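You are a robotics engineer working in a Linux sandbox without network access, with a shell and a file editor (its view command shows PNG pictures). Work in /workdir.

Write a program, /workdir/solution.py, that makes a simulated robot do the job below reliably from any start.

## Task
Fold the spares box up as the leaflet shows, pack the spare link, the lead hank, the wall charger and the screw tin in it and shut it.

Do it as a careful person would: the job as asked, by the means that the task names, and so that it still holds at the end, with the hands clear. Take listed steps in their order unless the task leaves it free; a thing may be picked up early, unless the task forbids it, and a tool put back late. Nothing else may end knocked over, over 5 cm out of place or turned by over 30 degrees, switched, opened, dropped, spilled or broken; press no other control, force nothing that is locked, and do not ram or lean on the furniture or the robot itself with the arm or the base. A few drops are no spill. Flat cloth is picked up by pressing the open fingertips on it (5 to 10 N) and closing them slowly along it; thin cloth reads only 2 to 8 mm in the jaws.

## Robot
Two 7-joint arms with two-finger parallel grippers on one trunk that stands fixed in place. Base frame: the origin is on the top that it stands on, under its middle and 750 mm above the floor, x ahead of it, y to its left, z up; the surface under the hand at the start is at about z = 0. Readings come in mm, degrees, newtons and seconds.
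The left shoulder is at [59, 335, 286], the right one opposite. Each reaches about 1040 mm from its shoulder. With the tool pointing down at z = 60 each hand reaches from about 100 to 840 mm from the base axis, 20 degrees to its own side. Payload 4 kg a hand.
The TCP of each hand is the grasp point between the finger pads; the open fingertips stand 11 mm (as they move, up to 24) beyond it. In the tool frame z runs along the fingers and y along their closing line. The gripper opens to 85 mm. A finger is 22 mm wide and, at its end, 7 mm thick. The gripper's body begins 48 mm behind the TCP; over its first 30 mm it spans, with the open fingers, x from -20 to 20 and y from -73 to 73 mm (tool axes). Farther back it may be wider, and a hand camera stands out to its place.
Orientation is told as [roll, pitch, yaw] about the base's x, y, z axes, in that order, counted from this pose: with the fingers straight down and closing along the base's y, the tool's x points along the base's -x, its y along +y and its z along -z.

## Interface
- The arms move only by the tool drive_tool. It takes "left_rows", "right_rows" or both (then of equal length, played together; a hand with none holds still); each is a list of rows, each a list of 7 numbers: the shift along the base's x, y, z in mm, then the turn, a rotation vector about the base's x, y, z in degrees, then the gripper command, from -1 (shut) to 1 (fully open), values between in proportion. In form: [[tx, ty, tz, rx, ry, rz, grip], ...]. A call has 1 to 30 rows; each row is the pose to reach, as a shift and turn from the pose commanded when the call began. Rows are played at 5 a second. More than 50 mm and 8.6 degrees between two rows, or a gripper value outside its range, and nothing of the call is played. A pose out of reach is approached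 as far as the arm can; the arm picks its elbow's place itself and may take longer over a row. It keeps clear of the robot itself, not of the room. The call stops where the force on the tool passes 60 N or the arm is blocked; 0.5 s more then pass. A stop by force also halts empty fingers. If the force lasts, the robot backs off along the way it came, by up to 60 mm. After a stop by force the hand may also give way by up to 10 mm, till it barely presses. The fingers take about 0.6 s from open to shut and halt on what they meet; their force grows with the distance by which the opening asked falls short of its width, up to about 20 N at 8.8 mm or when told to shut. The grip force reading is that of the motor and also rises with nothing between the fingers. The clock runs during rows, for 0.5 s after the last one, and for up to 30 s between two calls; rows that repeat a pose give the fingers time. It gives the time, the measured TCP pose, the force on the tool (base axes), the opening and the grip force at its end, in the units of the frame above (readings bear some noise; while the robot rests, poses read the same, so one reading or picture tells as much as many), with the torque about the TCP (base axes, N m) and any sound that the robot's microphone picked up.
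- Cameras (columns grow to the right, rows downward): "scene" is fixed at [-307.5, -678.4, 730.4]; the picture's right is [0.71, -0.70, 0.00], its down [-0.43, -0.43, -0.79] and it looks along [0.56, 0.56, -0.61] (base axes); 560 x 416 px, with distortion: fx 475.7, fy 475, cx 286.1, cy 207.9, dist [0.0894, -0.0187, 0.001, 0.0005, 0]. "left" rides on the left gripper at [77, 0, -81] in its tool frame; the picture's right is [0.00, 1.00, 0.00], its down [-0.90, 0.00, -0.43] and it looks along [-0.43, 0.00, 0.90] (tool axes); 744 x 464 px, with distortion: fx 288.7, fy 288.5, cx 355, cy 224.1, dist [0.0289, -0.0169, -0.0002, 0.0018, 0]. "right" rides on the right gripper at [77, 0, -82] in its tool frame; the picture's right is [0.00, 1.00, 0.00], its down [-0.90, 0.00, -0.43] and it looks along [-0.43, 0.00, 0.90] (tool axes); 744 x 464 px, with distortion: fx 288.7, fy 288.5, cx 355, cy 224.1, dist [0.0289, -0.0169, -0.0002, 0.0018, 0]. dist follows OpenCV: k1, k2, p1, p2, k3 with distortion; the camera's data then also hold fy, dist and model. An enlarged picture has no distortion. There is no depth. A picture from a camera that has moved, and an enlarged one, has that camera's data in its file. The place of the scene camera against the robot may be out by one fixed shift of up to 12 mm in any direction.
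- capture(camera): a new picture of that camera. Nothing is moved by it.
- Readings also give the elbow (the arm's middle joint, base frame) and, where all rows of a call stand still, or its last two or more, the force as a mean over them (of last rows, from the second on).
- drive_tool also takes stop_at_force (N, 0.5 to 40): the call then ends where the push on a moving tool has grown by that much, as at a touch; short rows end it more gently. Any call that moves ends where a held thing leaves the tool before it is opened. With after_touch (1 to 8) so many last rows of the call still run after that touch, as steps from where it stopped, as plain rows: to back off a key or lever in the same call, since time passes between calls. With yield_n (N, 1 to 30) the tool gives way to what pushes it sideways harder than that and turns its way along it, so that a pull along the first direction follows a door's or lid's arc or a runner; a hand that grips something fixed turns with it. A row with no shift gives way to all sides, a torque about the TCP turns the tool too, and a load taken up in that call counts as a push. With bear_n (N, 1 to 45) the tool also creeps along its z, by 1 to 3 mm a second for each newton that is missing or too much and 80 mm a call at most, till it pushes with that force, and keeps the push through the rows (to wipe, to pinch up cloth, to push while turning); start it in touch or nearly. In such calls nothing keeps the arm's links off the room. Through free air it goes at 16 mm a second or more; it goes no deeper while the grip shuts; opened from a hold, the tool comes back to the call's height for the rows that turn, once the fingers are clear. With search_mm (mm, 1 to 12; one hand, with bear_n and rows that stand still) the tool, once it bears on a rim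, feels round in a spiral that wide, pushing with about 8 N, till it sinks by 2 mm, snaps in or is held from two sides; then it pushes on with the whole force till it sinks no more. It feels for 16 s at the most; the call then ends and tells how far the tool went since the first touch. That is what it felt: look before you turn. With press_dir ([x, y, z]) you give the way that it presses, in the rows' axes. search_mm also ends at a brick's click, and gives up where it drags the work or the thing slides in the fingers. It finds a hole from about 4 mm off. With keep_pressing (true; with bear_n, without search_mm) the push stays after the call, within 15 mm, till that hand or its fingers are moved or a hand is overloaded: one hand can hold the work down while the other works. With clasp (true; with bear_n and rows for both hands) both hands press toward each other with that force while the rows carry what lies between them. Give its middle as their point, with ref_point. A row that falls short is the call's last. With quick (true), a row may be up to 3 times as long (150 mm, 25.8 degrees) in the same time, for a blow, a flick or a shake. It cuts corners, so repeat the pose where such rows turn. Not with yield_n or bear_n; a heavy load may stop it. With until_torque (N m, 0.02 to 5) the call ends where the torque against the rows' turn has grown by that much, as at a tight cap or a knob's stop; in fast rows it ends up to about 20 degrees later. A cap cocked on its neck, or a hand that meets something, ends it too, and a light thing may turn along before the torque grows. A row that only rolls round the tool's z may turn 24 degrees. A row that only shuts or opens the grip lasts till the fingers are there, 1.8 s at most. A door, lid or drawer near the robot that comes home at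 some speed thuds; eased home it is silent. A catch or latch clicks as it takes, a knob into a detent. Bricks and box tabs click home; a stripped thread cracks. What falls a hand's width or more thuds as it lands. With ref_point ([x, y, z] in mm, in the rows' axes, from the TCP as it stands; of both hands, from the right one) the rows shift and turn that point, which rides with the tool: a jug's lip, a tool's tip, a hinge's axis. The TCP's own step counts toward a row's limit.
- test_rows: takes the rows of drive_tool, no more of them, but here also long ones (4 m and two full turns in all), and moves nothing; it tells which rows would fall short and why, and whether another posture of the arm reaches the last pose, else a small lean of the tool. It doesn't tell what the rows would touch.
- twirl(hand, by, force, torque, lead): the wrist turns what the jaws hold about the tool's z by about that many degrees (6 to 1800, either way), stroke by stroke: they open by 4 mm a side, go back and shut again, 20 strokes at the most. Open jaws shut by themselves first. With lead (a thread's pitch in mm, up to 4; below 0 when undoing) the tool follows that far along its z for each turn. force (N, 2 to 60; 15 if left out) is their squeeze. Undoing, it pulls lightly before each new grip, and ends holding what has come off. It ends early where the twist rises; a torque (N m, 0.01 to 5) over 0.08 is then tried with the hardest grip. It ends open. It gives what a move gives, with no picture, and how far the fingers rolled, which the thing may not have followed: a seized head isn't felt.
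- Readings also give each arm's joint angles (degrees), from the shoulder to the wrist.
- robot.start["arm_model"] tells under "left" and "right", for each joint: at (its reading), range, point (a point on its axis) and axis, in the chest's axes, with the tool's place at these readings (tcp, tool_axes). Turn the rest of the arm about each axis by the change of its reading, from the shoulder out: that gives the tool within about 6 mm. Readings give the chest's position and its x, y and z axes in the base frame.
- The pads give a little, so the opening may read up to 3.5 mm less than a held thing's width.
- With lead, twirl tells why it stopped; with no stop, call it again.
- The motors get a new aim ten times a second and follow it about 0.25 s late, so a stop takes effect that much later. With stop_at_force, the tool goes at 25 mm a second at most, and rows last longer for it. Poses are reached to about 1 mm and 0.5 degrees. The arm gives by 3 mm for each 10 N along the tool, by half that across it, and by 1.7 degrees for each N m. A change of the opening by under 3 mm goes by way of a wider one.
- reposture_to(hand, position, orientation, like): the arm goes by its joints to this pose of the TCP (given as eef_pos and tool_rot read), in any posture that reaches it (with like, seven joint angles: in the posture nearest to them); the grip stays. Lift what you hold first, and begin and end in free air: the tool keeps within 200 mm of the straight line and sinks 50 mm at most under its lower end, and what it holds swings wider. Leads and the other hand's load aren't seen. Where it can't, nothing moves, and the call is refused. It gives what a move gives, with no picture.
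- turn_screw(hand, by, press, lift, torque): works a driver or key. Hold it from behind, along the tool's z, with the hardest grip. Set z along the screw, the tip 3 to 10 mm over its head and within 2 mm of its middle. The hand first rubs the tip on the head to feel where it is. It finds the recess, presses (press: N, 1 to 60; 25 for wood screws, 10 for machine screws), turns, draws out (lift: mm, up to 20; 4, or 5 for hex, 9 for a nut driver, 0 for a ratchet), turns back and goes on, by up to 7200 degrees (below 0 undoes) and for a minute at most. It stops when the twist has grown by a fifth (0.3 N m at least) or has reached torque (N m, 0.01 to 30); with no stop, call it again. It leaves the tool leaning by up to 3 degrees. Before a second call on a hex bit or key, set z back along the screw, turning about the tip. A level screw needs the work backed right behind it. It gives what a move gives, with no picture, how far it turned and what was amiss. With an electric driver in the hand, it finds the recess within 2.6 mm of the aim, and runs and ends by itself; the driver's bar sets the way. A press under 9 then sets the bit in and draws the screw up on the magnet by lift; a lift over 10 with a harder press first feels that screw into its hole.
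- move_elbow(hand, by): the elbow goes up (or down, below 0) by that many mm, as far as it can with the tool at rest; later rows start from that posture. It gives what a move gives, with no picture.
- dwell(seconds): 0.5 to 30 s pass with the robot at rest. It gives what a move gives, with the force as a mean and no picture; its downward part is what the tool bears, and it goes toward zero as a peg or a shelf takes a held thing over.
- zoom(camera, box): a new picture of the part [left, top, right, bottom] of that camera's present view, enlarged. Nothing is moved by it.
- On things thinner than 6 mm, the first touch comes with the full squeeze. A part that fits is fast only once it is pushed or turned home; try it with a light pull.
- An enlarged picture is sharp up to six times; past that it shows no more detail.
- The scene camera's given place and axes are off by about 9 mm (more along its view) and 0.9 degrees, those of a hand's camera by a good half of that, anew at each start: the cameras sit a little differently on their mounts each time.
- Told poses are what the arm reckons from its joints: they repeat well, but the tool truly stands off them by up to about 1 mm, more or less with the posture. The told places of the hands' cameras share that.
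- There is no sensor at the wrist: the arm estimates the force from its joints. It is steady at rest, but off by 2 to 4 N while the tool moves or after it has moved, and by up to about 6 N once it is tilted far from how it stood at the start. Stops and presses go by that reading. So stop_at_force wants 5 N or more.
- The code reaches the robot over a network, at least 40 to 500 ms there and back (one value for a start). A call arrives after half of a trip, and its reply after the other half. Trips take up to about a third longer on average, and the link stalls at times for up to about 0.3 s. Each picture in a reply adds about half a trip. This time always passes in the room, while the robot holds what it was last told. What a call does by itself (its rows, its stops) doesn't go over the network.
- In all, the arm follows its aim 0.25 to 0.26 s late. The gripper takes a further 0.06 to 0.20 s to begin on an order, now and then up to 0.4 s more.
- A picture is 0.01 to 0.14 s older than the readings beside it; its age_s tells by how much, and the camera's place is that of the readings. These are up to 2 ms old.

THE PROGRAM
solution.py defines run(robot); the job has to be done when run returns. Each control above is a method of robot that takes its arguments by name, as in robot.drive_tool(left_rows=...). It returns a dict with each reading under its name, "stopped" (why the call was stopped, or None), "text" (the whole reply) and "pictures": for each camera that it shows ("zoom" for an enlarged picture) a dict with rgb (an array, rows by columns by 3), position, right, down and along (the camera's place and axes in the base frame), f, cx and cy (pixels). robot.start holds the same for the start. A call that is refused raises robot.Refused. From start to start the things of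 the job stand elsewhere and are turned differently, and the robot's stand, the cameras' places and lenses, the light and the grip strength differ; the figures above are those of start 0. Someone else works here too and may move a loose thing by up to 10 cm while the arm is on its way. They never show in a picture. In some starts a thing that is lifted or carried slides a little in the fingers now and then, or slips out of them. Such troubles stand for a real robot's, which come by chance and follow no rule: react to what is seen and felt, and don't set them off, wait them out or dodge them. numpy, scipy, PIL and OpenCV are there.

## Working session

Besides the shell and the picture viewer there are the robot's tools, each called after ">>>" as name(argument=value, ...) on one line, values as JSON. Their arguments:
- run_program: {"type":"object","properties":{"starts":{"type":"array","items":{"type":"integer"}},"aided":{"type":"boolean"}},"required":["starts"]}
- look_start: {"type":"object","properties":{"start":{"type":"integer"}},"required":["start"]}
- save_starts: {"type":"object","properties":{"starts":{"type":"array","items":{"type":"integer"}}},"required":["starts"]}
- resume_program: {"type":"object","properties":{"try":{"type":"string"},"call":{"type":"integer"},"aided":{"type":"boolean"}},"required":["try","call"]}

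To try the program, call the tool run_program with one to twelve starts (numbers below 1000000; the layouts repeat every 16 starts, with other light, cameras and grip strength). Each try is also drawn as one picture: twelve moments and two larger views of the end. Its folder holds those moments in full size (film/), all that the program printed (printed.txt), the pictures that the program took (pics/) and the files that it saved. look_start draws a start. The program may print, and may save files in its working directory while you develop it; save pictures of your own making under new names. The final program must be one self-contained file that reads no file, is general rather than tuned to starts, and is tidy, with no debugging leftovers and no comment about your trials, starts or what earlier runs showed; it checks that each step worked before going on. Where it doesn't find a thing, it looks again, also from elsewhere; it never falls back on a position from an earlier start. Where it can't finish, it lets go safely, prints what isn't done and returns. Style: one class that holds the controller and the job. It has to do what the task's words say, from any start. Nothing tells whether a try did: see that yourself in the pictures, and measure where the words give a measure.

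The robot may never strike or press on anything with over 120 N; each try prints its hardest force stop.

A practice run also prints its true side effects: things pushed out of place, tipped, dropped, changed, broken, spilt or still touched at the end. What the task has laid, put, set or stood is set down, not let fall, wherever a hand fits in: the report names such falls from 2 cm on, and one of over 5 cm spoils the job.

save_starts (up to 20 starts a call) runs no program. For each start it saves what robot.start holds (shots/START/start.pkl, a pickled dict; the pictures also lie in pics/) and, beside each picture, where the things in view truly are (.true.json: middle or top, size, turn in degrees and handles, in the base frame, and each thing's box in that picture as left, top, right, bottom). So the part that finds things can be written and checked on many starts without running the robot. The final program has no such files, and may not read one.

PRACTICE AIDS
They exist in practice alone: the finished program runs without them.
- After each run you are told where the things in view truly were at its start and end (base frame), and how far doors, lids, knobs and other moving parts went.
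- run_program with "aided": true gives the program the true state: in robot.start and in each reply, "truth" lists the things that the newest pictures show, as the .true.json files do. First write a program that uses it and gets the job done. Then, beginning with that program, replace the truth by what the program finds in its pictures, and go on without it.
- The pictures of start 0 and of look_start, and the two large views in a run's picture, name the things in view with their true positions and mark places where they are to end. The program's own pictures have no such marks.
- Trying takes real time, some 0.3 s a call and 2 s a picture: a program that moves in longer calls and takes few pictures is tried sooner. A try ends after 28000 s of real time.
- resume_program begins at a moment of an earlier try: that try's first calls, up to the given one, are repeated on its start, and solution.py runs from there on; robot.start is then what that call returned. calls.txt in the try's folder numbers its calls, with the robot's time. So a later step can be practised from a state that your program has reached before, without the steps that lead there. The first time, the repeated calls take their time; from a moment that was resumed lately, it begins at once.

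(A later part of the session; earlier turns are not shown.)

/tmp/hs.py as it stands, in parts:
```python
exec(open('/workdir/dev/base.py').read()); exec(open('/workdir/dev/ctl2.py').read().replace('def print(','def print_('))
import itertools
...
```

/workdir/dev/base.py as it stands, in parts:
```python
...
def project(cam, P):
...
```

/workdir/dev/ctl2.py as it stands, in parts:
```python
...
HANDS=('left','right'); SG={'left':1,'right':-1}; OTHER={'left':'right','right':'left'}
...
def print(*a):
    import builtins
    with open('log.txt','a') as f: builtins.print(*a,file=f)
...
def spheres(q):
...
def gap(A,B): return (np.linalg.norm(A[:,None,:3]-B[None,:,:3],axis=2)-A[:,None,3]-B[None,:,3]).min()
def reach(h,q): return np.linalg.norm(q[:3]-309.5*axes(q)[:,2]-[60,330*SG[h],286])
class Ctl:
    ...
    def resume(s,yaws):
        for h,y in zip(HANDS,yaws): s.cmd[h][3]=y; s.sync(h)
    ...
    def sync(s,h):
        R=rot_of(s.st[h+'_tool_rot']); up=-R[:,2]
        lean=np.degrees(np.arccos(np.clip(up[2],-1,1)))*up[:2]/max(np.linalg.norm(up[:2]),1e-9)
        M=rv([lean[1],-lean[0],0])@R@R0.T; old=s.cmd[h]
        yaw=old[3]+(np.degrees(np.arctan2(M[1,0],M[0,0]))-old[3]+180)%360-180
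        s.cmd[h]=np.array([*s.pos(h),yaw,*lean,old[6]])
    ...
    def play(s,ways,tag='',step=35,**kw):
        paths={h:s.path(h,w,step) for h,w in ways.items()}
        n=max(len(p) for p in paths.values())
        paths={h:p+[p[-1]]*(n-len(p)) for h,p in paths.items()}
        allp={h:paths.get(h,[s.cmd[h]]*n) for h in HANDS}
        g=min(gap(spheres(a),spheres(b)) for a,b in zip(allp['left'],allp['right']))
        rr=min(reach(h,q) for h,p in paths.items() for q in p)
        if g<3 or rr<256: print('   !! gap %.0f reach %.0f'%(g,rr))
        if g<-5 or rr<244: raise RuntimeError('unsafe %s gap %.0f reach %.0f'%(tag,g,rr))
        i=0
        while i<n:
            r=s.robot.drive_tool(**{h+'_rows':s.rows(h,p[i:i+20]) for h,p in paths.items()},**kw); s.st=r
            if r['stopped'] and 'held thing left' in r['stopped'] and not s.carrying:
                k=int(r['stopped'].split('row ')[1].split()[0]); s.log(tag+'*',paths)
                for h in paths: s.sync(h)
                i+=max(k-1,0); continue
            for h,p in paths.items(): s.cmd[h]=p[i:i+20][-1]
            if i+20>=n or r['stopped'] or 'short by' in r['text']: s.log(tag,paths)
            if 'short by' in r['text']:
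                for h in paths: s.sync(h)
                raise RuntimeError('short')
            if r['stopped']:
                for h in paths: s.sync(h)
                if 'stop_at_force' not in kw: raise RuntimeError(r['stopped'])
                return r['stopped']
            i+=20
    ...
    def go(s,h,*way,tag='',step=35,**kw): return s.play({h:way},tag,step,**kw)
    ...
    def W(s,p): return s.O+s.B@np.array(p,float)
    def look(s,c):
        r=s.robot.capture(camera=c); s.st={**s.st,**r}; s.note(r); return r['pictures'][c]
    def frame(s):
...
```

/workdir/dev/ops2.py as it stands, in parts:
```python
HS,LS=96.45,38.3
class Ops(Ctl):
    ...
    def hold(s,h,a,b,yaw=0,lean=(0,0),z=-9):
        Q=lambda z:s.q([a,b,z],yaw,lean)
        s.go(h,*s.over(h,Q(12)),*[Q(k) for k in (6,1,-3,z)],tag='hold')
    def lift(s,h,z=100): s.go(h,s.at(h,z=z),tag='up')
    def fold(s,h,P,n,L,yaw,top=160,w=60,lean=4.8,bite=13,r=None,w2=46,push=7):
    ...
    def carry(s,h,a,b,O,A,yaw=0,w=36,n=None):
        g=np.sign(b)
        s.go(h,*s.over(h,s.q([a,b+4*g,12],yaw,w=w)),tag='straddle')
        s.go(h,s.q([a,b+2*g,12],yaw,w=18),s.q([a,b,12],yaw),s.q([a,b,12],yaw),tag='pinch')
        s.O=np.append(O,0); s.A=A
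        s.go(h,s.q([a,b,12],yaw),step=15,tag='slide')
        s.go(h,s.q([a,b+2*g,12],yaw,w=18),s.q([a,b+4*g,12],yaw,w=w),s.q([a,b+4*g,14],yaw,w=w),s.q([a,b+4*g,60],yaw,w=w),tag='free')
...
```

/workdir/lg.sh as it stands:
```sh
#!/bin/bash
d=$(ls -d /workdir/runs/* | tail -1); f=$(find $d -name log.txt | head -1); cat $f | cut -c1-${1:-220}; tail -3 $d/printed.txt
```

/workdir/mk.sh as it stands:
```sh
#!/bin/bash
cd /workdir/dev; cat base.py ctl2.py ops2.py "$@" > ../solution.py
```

View /tmp/a.png

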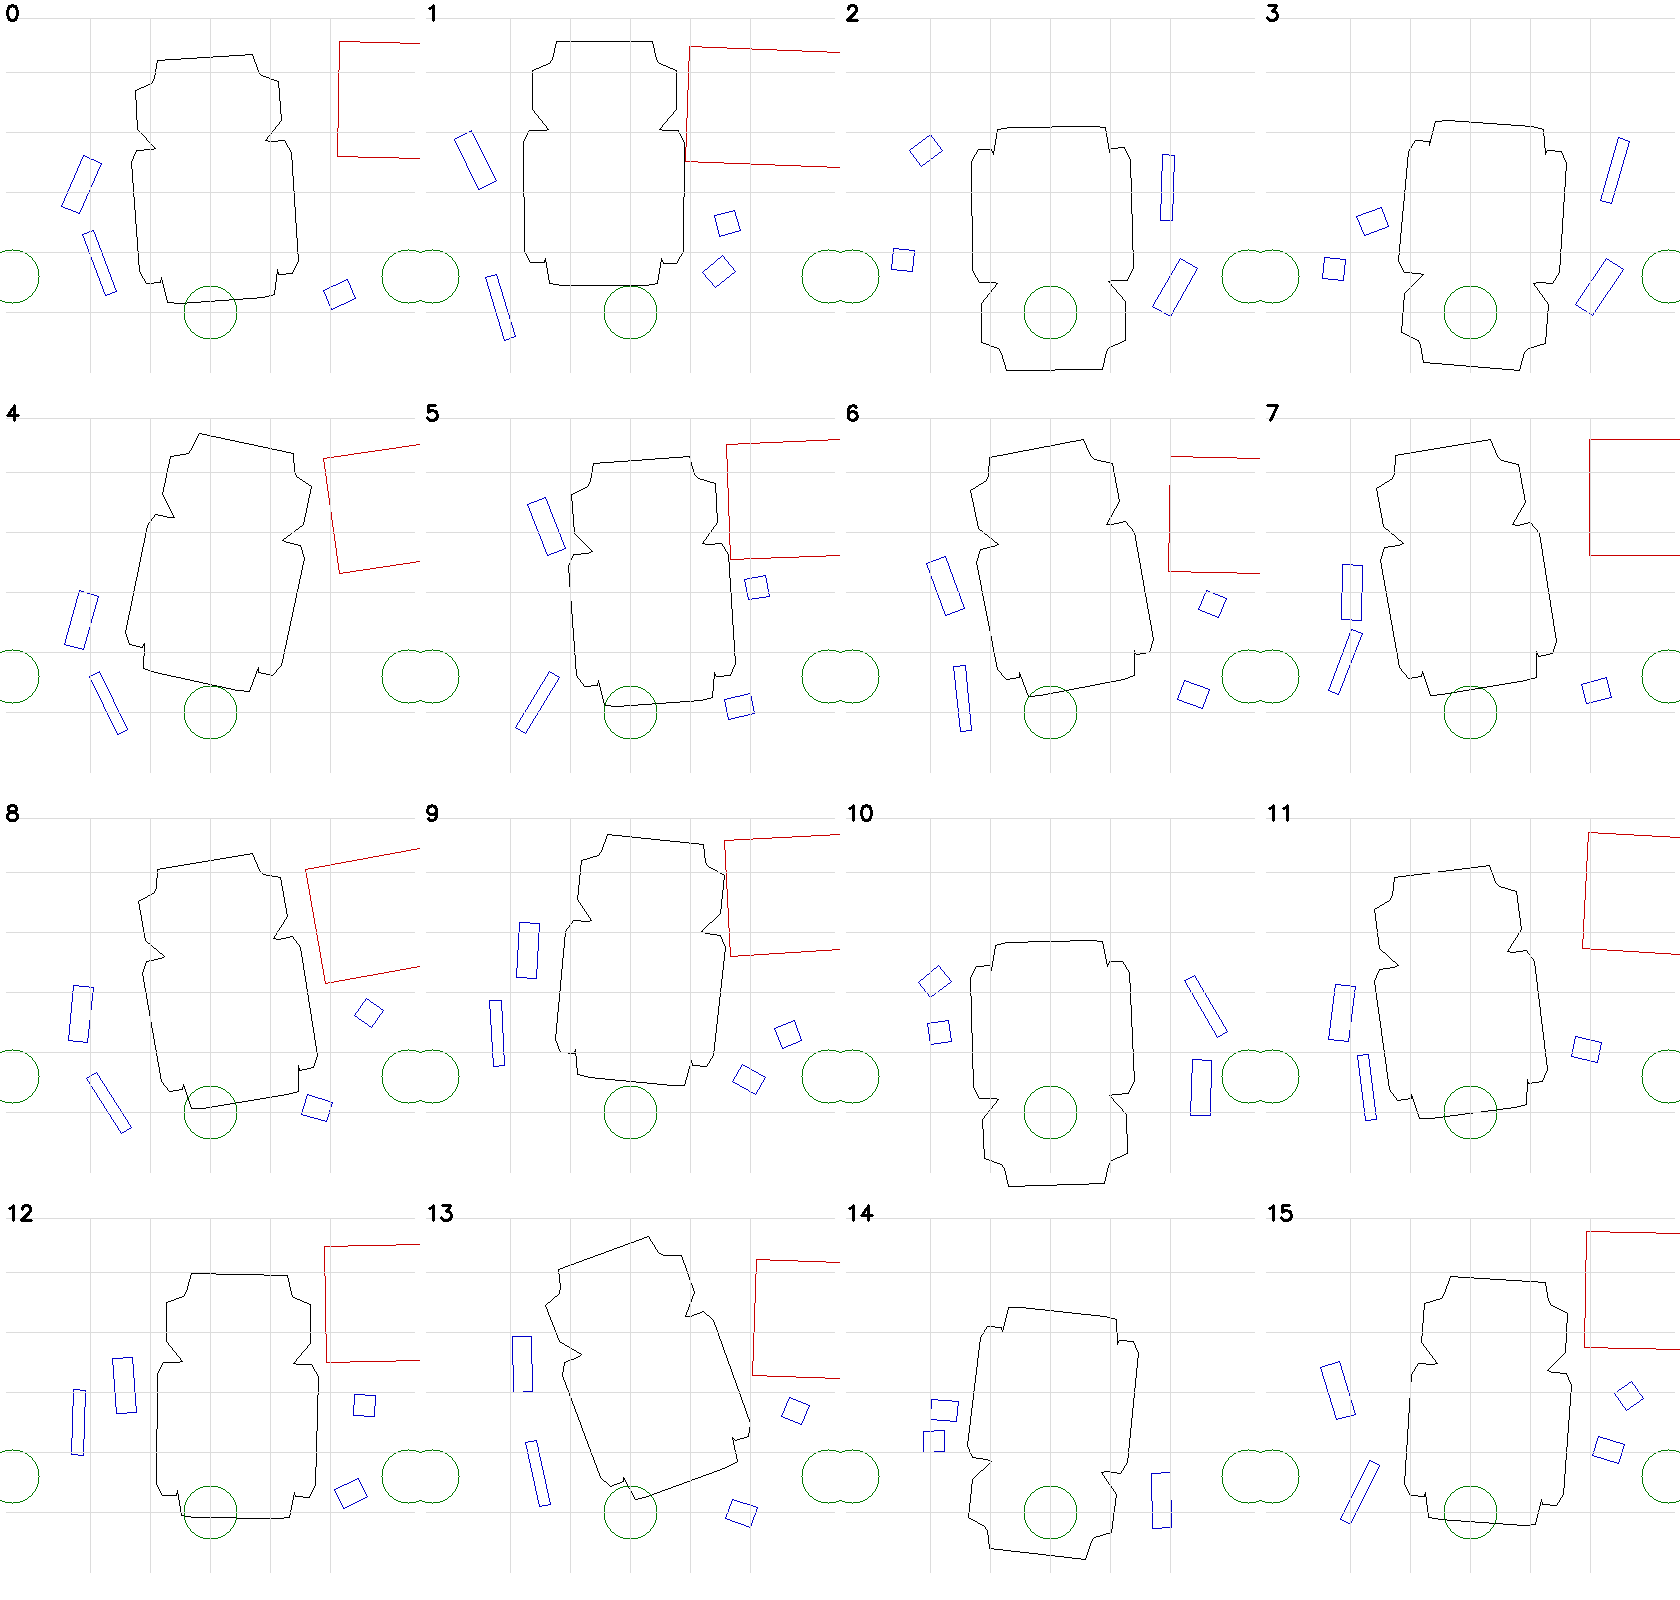

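```bash
cd /workdir; cat /tmp/hs.py | head -40; python3 - <<'EOF'
s=open('dev/ctl2.py').read()
s=s.replace("""                for h in paths: s.sync(h)
                i+=max(k-1,0); continue""","""                old={h:s.cmd[h].copy() for h in HANDS}
                for h in HANDS:
                    s.sync(h)
                    if h not in paths: paths[h]=[old[h]]*n
                i+=max(k-1,0); continue""")
open('dev/ctl2.py','w').write(s)
EOF
cat >> dev/ops2.py <<'EOF'
def snap(c,p,r=90):
    cam=c.look('scene'); u,v=project(cam,c.W(p))
    c.robot.zoom(camera='scene',box=[int(u-r*.7),int(v-r*.6),int(u+r*.7),int(v+r*.4)])
def best_hold(c,h,spots,busy,ymin=-150):
    S=np.vstack([spheres(q) for q in busy]); out=[]
    for a,b in spots:
        for yaw in range(0,226,45):
            for lx in (-16,-8,0,8,16):
                for ly in (-16,-8,0,8,16):
                    if np.hypot(lx,ly)>18: continue
                    q=c.q([a,b,0],yaw*SG[h],(lx,ly)); T=spheres(q)
                    m=min(gap(T,S),reach(h,q)-250,(T[:,1]-T[:,3]).min()-ymin,(np.hypot(T[:,0],T[:,1])-T[:,3]).min()-40,485-(T[:,0]+T[:,3]).max())
                    out.append((min(m,25)-0.4*np.hypot(lx,ly),m,a,b,yaw*SG[h],(lx,ly)))
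    b=max(out); print('hold',b); return b[2:]
EOF
cat > dev/e15.py <<'EOF'
def run(robot):
    c=Ops(robot); c.resume((90,-135)); c.cmd['right'][6]=0; c.cmd['left'][6]=0; c.frame()
    c.lift('left'); c.lift('right',140); c.go('right',[200,-170,240,0,0,0,0])
    c.go('left',[240,90,110,0,0,0,36])
    c.carry('left',30,HS,(168,20),0); c.go('left',[300,100,200,0,0,0,60]); c.look('left'); c.frame()
    c.go('right',[200,-60,200,0,0,0,0])
    c.hold('right',176,-45)
    c.fold('left',(176,92),(0,1),28,0,top=170); c.frame()
    c.lift('right'); c.lift('left')
    c.hold('left',176,55)
    c.fold('right',(176,-92),(0,-1),28,0,top=170); c.frame()
    c.lift('right'); c.lift('left'); c.go('left',[400,170,150,0,0,0,60],[400,170,150,90,0,0,60])
    busy=[c.q([x,40,z],90,(4.8,0),w,np.array([1,0])) for x,z,w in ((262,0,60),(240,18,60),(229,20,46),(207,0,46),(240,60,46))]
    c.hold('right',*best_hold(c,'right',[(170,-50),(185,-50)],busy))
    c.fold('left',(227.5,40),(1,0),29.6,90,top=170); c.frame()
    c.lift('left'); c.lift('right'); snap(c,[100,0,20],200)
EOF
./mk.sh e15.py
```

```text
exec(open('/workdir/dev/base.py').read()); exec(open('/workdir/dev/ctl2.py').read().replace('def print(','def print_('))
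import itertools
class F(Ctl):
    def __init__(s): s.O=np.array([220,28,0.]); s.A=0
c=F(); n=np.array([-1.,0]); 
def traj(b,kind):
    P=np.array([-66.6,b]); Q=lambda x,z,w=60,l=4.6:c.q([*(P+n*x),z],90,n*l,w,n)
    T0=[Q(84,0),Q(60,30),Q(40,22),Q(28,28),Q(15,11),Q(28,0),Q(20,25)]
    T1=[Q(10,28),Q(-5,33),Q(-5,33,60,15),Q(-5,33,36,15),Q(0,25,32,5),Q(1.5,12,10,0)]
    return [T0,T1,T0+T1][kind]
for kind,b in ((0,32),(1,32),(1,10),(2,32),(2,45)):
    T=traj(b,kind); S=[spheres(q) for q in T]; out=[]
    for a,bb,yaw,lx,ly in itertools.product((-15,0,15,30,45),(-60,-45,-30,-15,0,15),(-180,-135,-225),(0,7,14,21,28),(0,-7,-14)):
        q=c.q([a,bb,-9],yaw,(lx,ly)); s=spheres(q)
        g=min(gap(s,x) for x in S)
        H=np.array([a,bb]); R=H+11/29*(H-[-106,b]); m=min(66-R[0],96-abs(R[1]))
        if g>6 and (kind==1 or m>5): out.append((round(np.hypot(lx,ly)),round(g),round(m),a,bb,yaw,lx,ly,round(reach('right',q)),round((s[:,1]-s[:,3]).min()),round((s[:,0]+s[:,3]).max())))
    print(kind,b,[round(reach('left',q)) for q in T])
    for o in sorted(out)[:6]: print('  ',o)
```

>>> resume_program(try="036_start9", call=93, aided=true)

```text
start 9: the program crashed; ended at 168 s after 2 calls; force stops 0; side effects: none; picture: runs/037_start9/film.png
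truly, at the start (base frame, mm): spares box middle [200.0, -16.0, 2.0], turned -96.0 degrees; spare link middle [132.0, 222.0, 8.0], turned 3.0 degrees; spares box inside top [201.0, -16.0, 3.0], turned -96.0 degrees; lead hank middle [270.0, 171.0, 11.0], turned -3.0 degrees; wall charger middle [55.0, -198.0, 11.0], turned -120.0 degrees; screw tin middle [130.0, -263.0, 9.0], turned -68.0 degrees; box leaflet middle [368.0, -372.0, 133.0], turned -87.0 degrees; spares box right lid wing middle [357.0, -139.0, 2.0], turned to 0.0 degrees (shut 90.0, open 0.0); spares box left lid wing middle [379.0, 72.0, 2.0], turned to 0.0 degrees (shut 90.0, open 0.0); spares box left back ear middle [296.0, 90.0, 2.0], turned to 0.0 degrees (shut 90.0, open 0.0); spares box right back ear middle [272.0, -140.0, 2.0], turned to 0.0 degrees (shut 90.0, open 0.0); spares box lid flap middle [441.0, -41.0, 2.0], turned to 0.0 degrees (shut 90.0, open 0.0); spares box lid middle [365.0, -33.0, 2.0], turned to -0.0 degrees (shut 90.0, open 0.0); spares box back wall middle [285.0, -25.0, 2.0], turned to -0.0 degrees (shut 90.0, open 0.0); spares box left side middle [212.0, 99.0, 2.0], turned to 0.0 degrees (shut 90.0, open 0.0); spares box right side middle [188.0, -131.0, 2.0], turned to 0.0 degrees (shut 90.0, open 0.0)
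truly, at the end (base frame, mm): spares box middle [224.0, 33.0, 2.0], turned -91.0 degrees; spare link middle [217.0, 210.0, 8.0], turned 2.0 degrees; spares box inside top [225.0, 33.0, 3.0], turned -91.0 degrees; lead hank middle [270.0, 171.0, 11.0], turned -3.0 degrees; wall charger middle [55.0, -198.0, 11.0], turned -120.0 degrees; screw tin middle [130.0, -263.0, 9.0], turned -68.0 degrees; spares box wall top middle [160.0, 34.0, 40.0], turned to 86.6 degrees (shut 90.0, open 0.0); spares box inner wall middle [164.0, 34.0, 21.0], turned to 92.3 degrees (shut 90.0, open 0.0); spares box front wall middle [157.0, 34.0, 21.0], turned to 89.2 degrees (shut 90.0, open 0.0); spares box left front ear middle [162.0, 108.0, 21.0], turned to 89.4 degrees (shut 90.0, open 0.0); spares box left side middle [226.0, 130.0, 21.0], turned to 88.6 degrees (shut 90.0, open 0.0); spares box right side middle [221.0, -64.0, 21.0], turned to 88.6 degrees (shut 90.0, open 0.0); spares box right back ear middle [292.0, -45.0, 21.0], turned to 71.7 degrees (shut 90.0, open 0.0); spares box back wall middle [309.0, 31.0, 2.0], turned to 0.0 degrees (shut 90.0, open 0.0); spares box left back ear middle [296.0, 108.0, 21.0], turned to 70.3 degrees (shut 90.0, open 0.0); spares box lid middle [390.0, 29.0, 2.0], turned to -0.0 degrees (shut 90.0, open 0.0)
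truly, parts that move: spares box right lid wing turns from 90 (shut) to 0 (open) degrees: 0 at the start, 0 to 0 on the way, 0 at the end; spares box left lid wing turns from 90 (shut) to 0 (open) degrees: 0 at the start, 0 to 0 on the way, 0 at the end; spares box left back ear turns from 90 (shut) to 0 (open) degrees: 0 at the start, 0 to 70.4 on the way, 70.3 at the end; spares box right back ear turns from 90 (shut) to 0 (open) degrees: 0 at the start, 0 to 71.8 on the way, 71.7 at the end; spares box lid flap turns from 90 (shut) to 0 (open) degrees: 0 at the start, 0 to 0 on the way, 0 at the end; spares box lid turns from 90 (shut) to 0 (open) degrees: -0 at the start, -0.1 to -0 on the way, -0 at the end; spares box back wall turns from 90 (shut) to 0 (open) degrees: -0 at the start, -0 to 0.1 on the way, 0 at the end; spares box left side turns from 90 (shut) to 0 (open) degrees: 0 at the start, 0 to 88.6 on the way, 88.6 at the end
Traceback (most recent call last):
  File "solution.py", line 213, in run
    c.lift('left'); c.lift('right',140); c.go('right',[200,-170,240,0,0,0,0])
                                         ~~~~^^^^^^^^^^^^^^^^^^^^^^^^^^^^^^^^
  File "solution.py", line 108, in go
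    def go(s,h,*way,tag='',step=35,**kw): return s.play({h:way},tag,step,**kw)
                                                 ~~~~~~^^^^^^^^^^^^^^^^^^^^^^^
  File "solution.py", line 86, in play
    if g<-5 or rr<244: raise RuntimeError('unsafe %s gap %.0f reach %.0f'%(tag,g,rr))
                       ^^^^^^^^^^^^^^^^^^^^^^^^^^^^^^^^^^^^^^^^^^^^^^^^^^^^^^^^^^^^^^
RuntimeError: unsafe  gap -12 reach 339
```

```bash
cd /workdir; ./lg.sh
```

```text
frame [223.8  33.2   0. ] -1.11 1 6
  166 up | l p(-63,31,100) e(-0.4,0.1,0.1) F(-1,0,-0) w0 g31   >> SR=89 h2=87 eRB=72 h3=92 h1=89 eLF=89 SL=89 eLB=70 box[224.0, 33.0, 2.0, -91.0, 0]
  167 up | r p(9,-34,139) e(-0.7,-0.3,-1.4) F(-0,-0,0) w0 g28   >> 
   !! gap -12 reach 339
    if g<-5 or rr<244: raise RuntimeError('unsafe %s gap %.0f reach %.0f'%(tag,g,rr))
                       ^^^^^^^^^^^^^^^^^^^^^^^^^^^^^^^^^^^^^^^^^^^^^^^^^^^^^^^^^^^^^^
RuntimeError: unsafe  gap -12 reach 339
```

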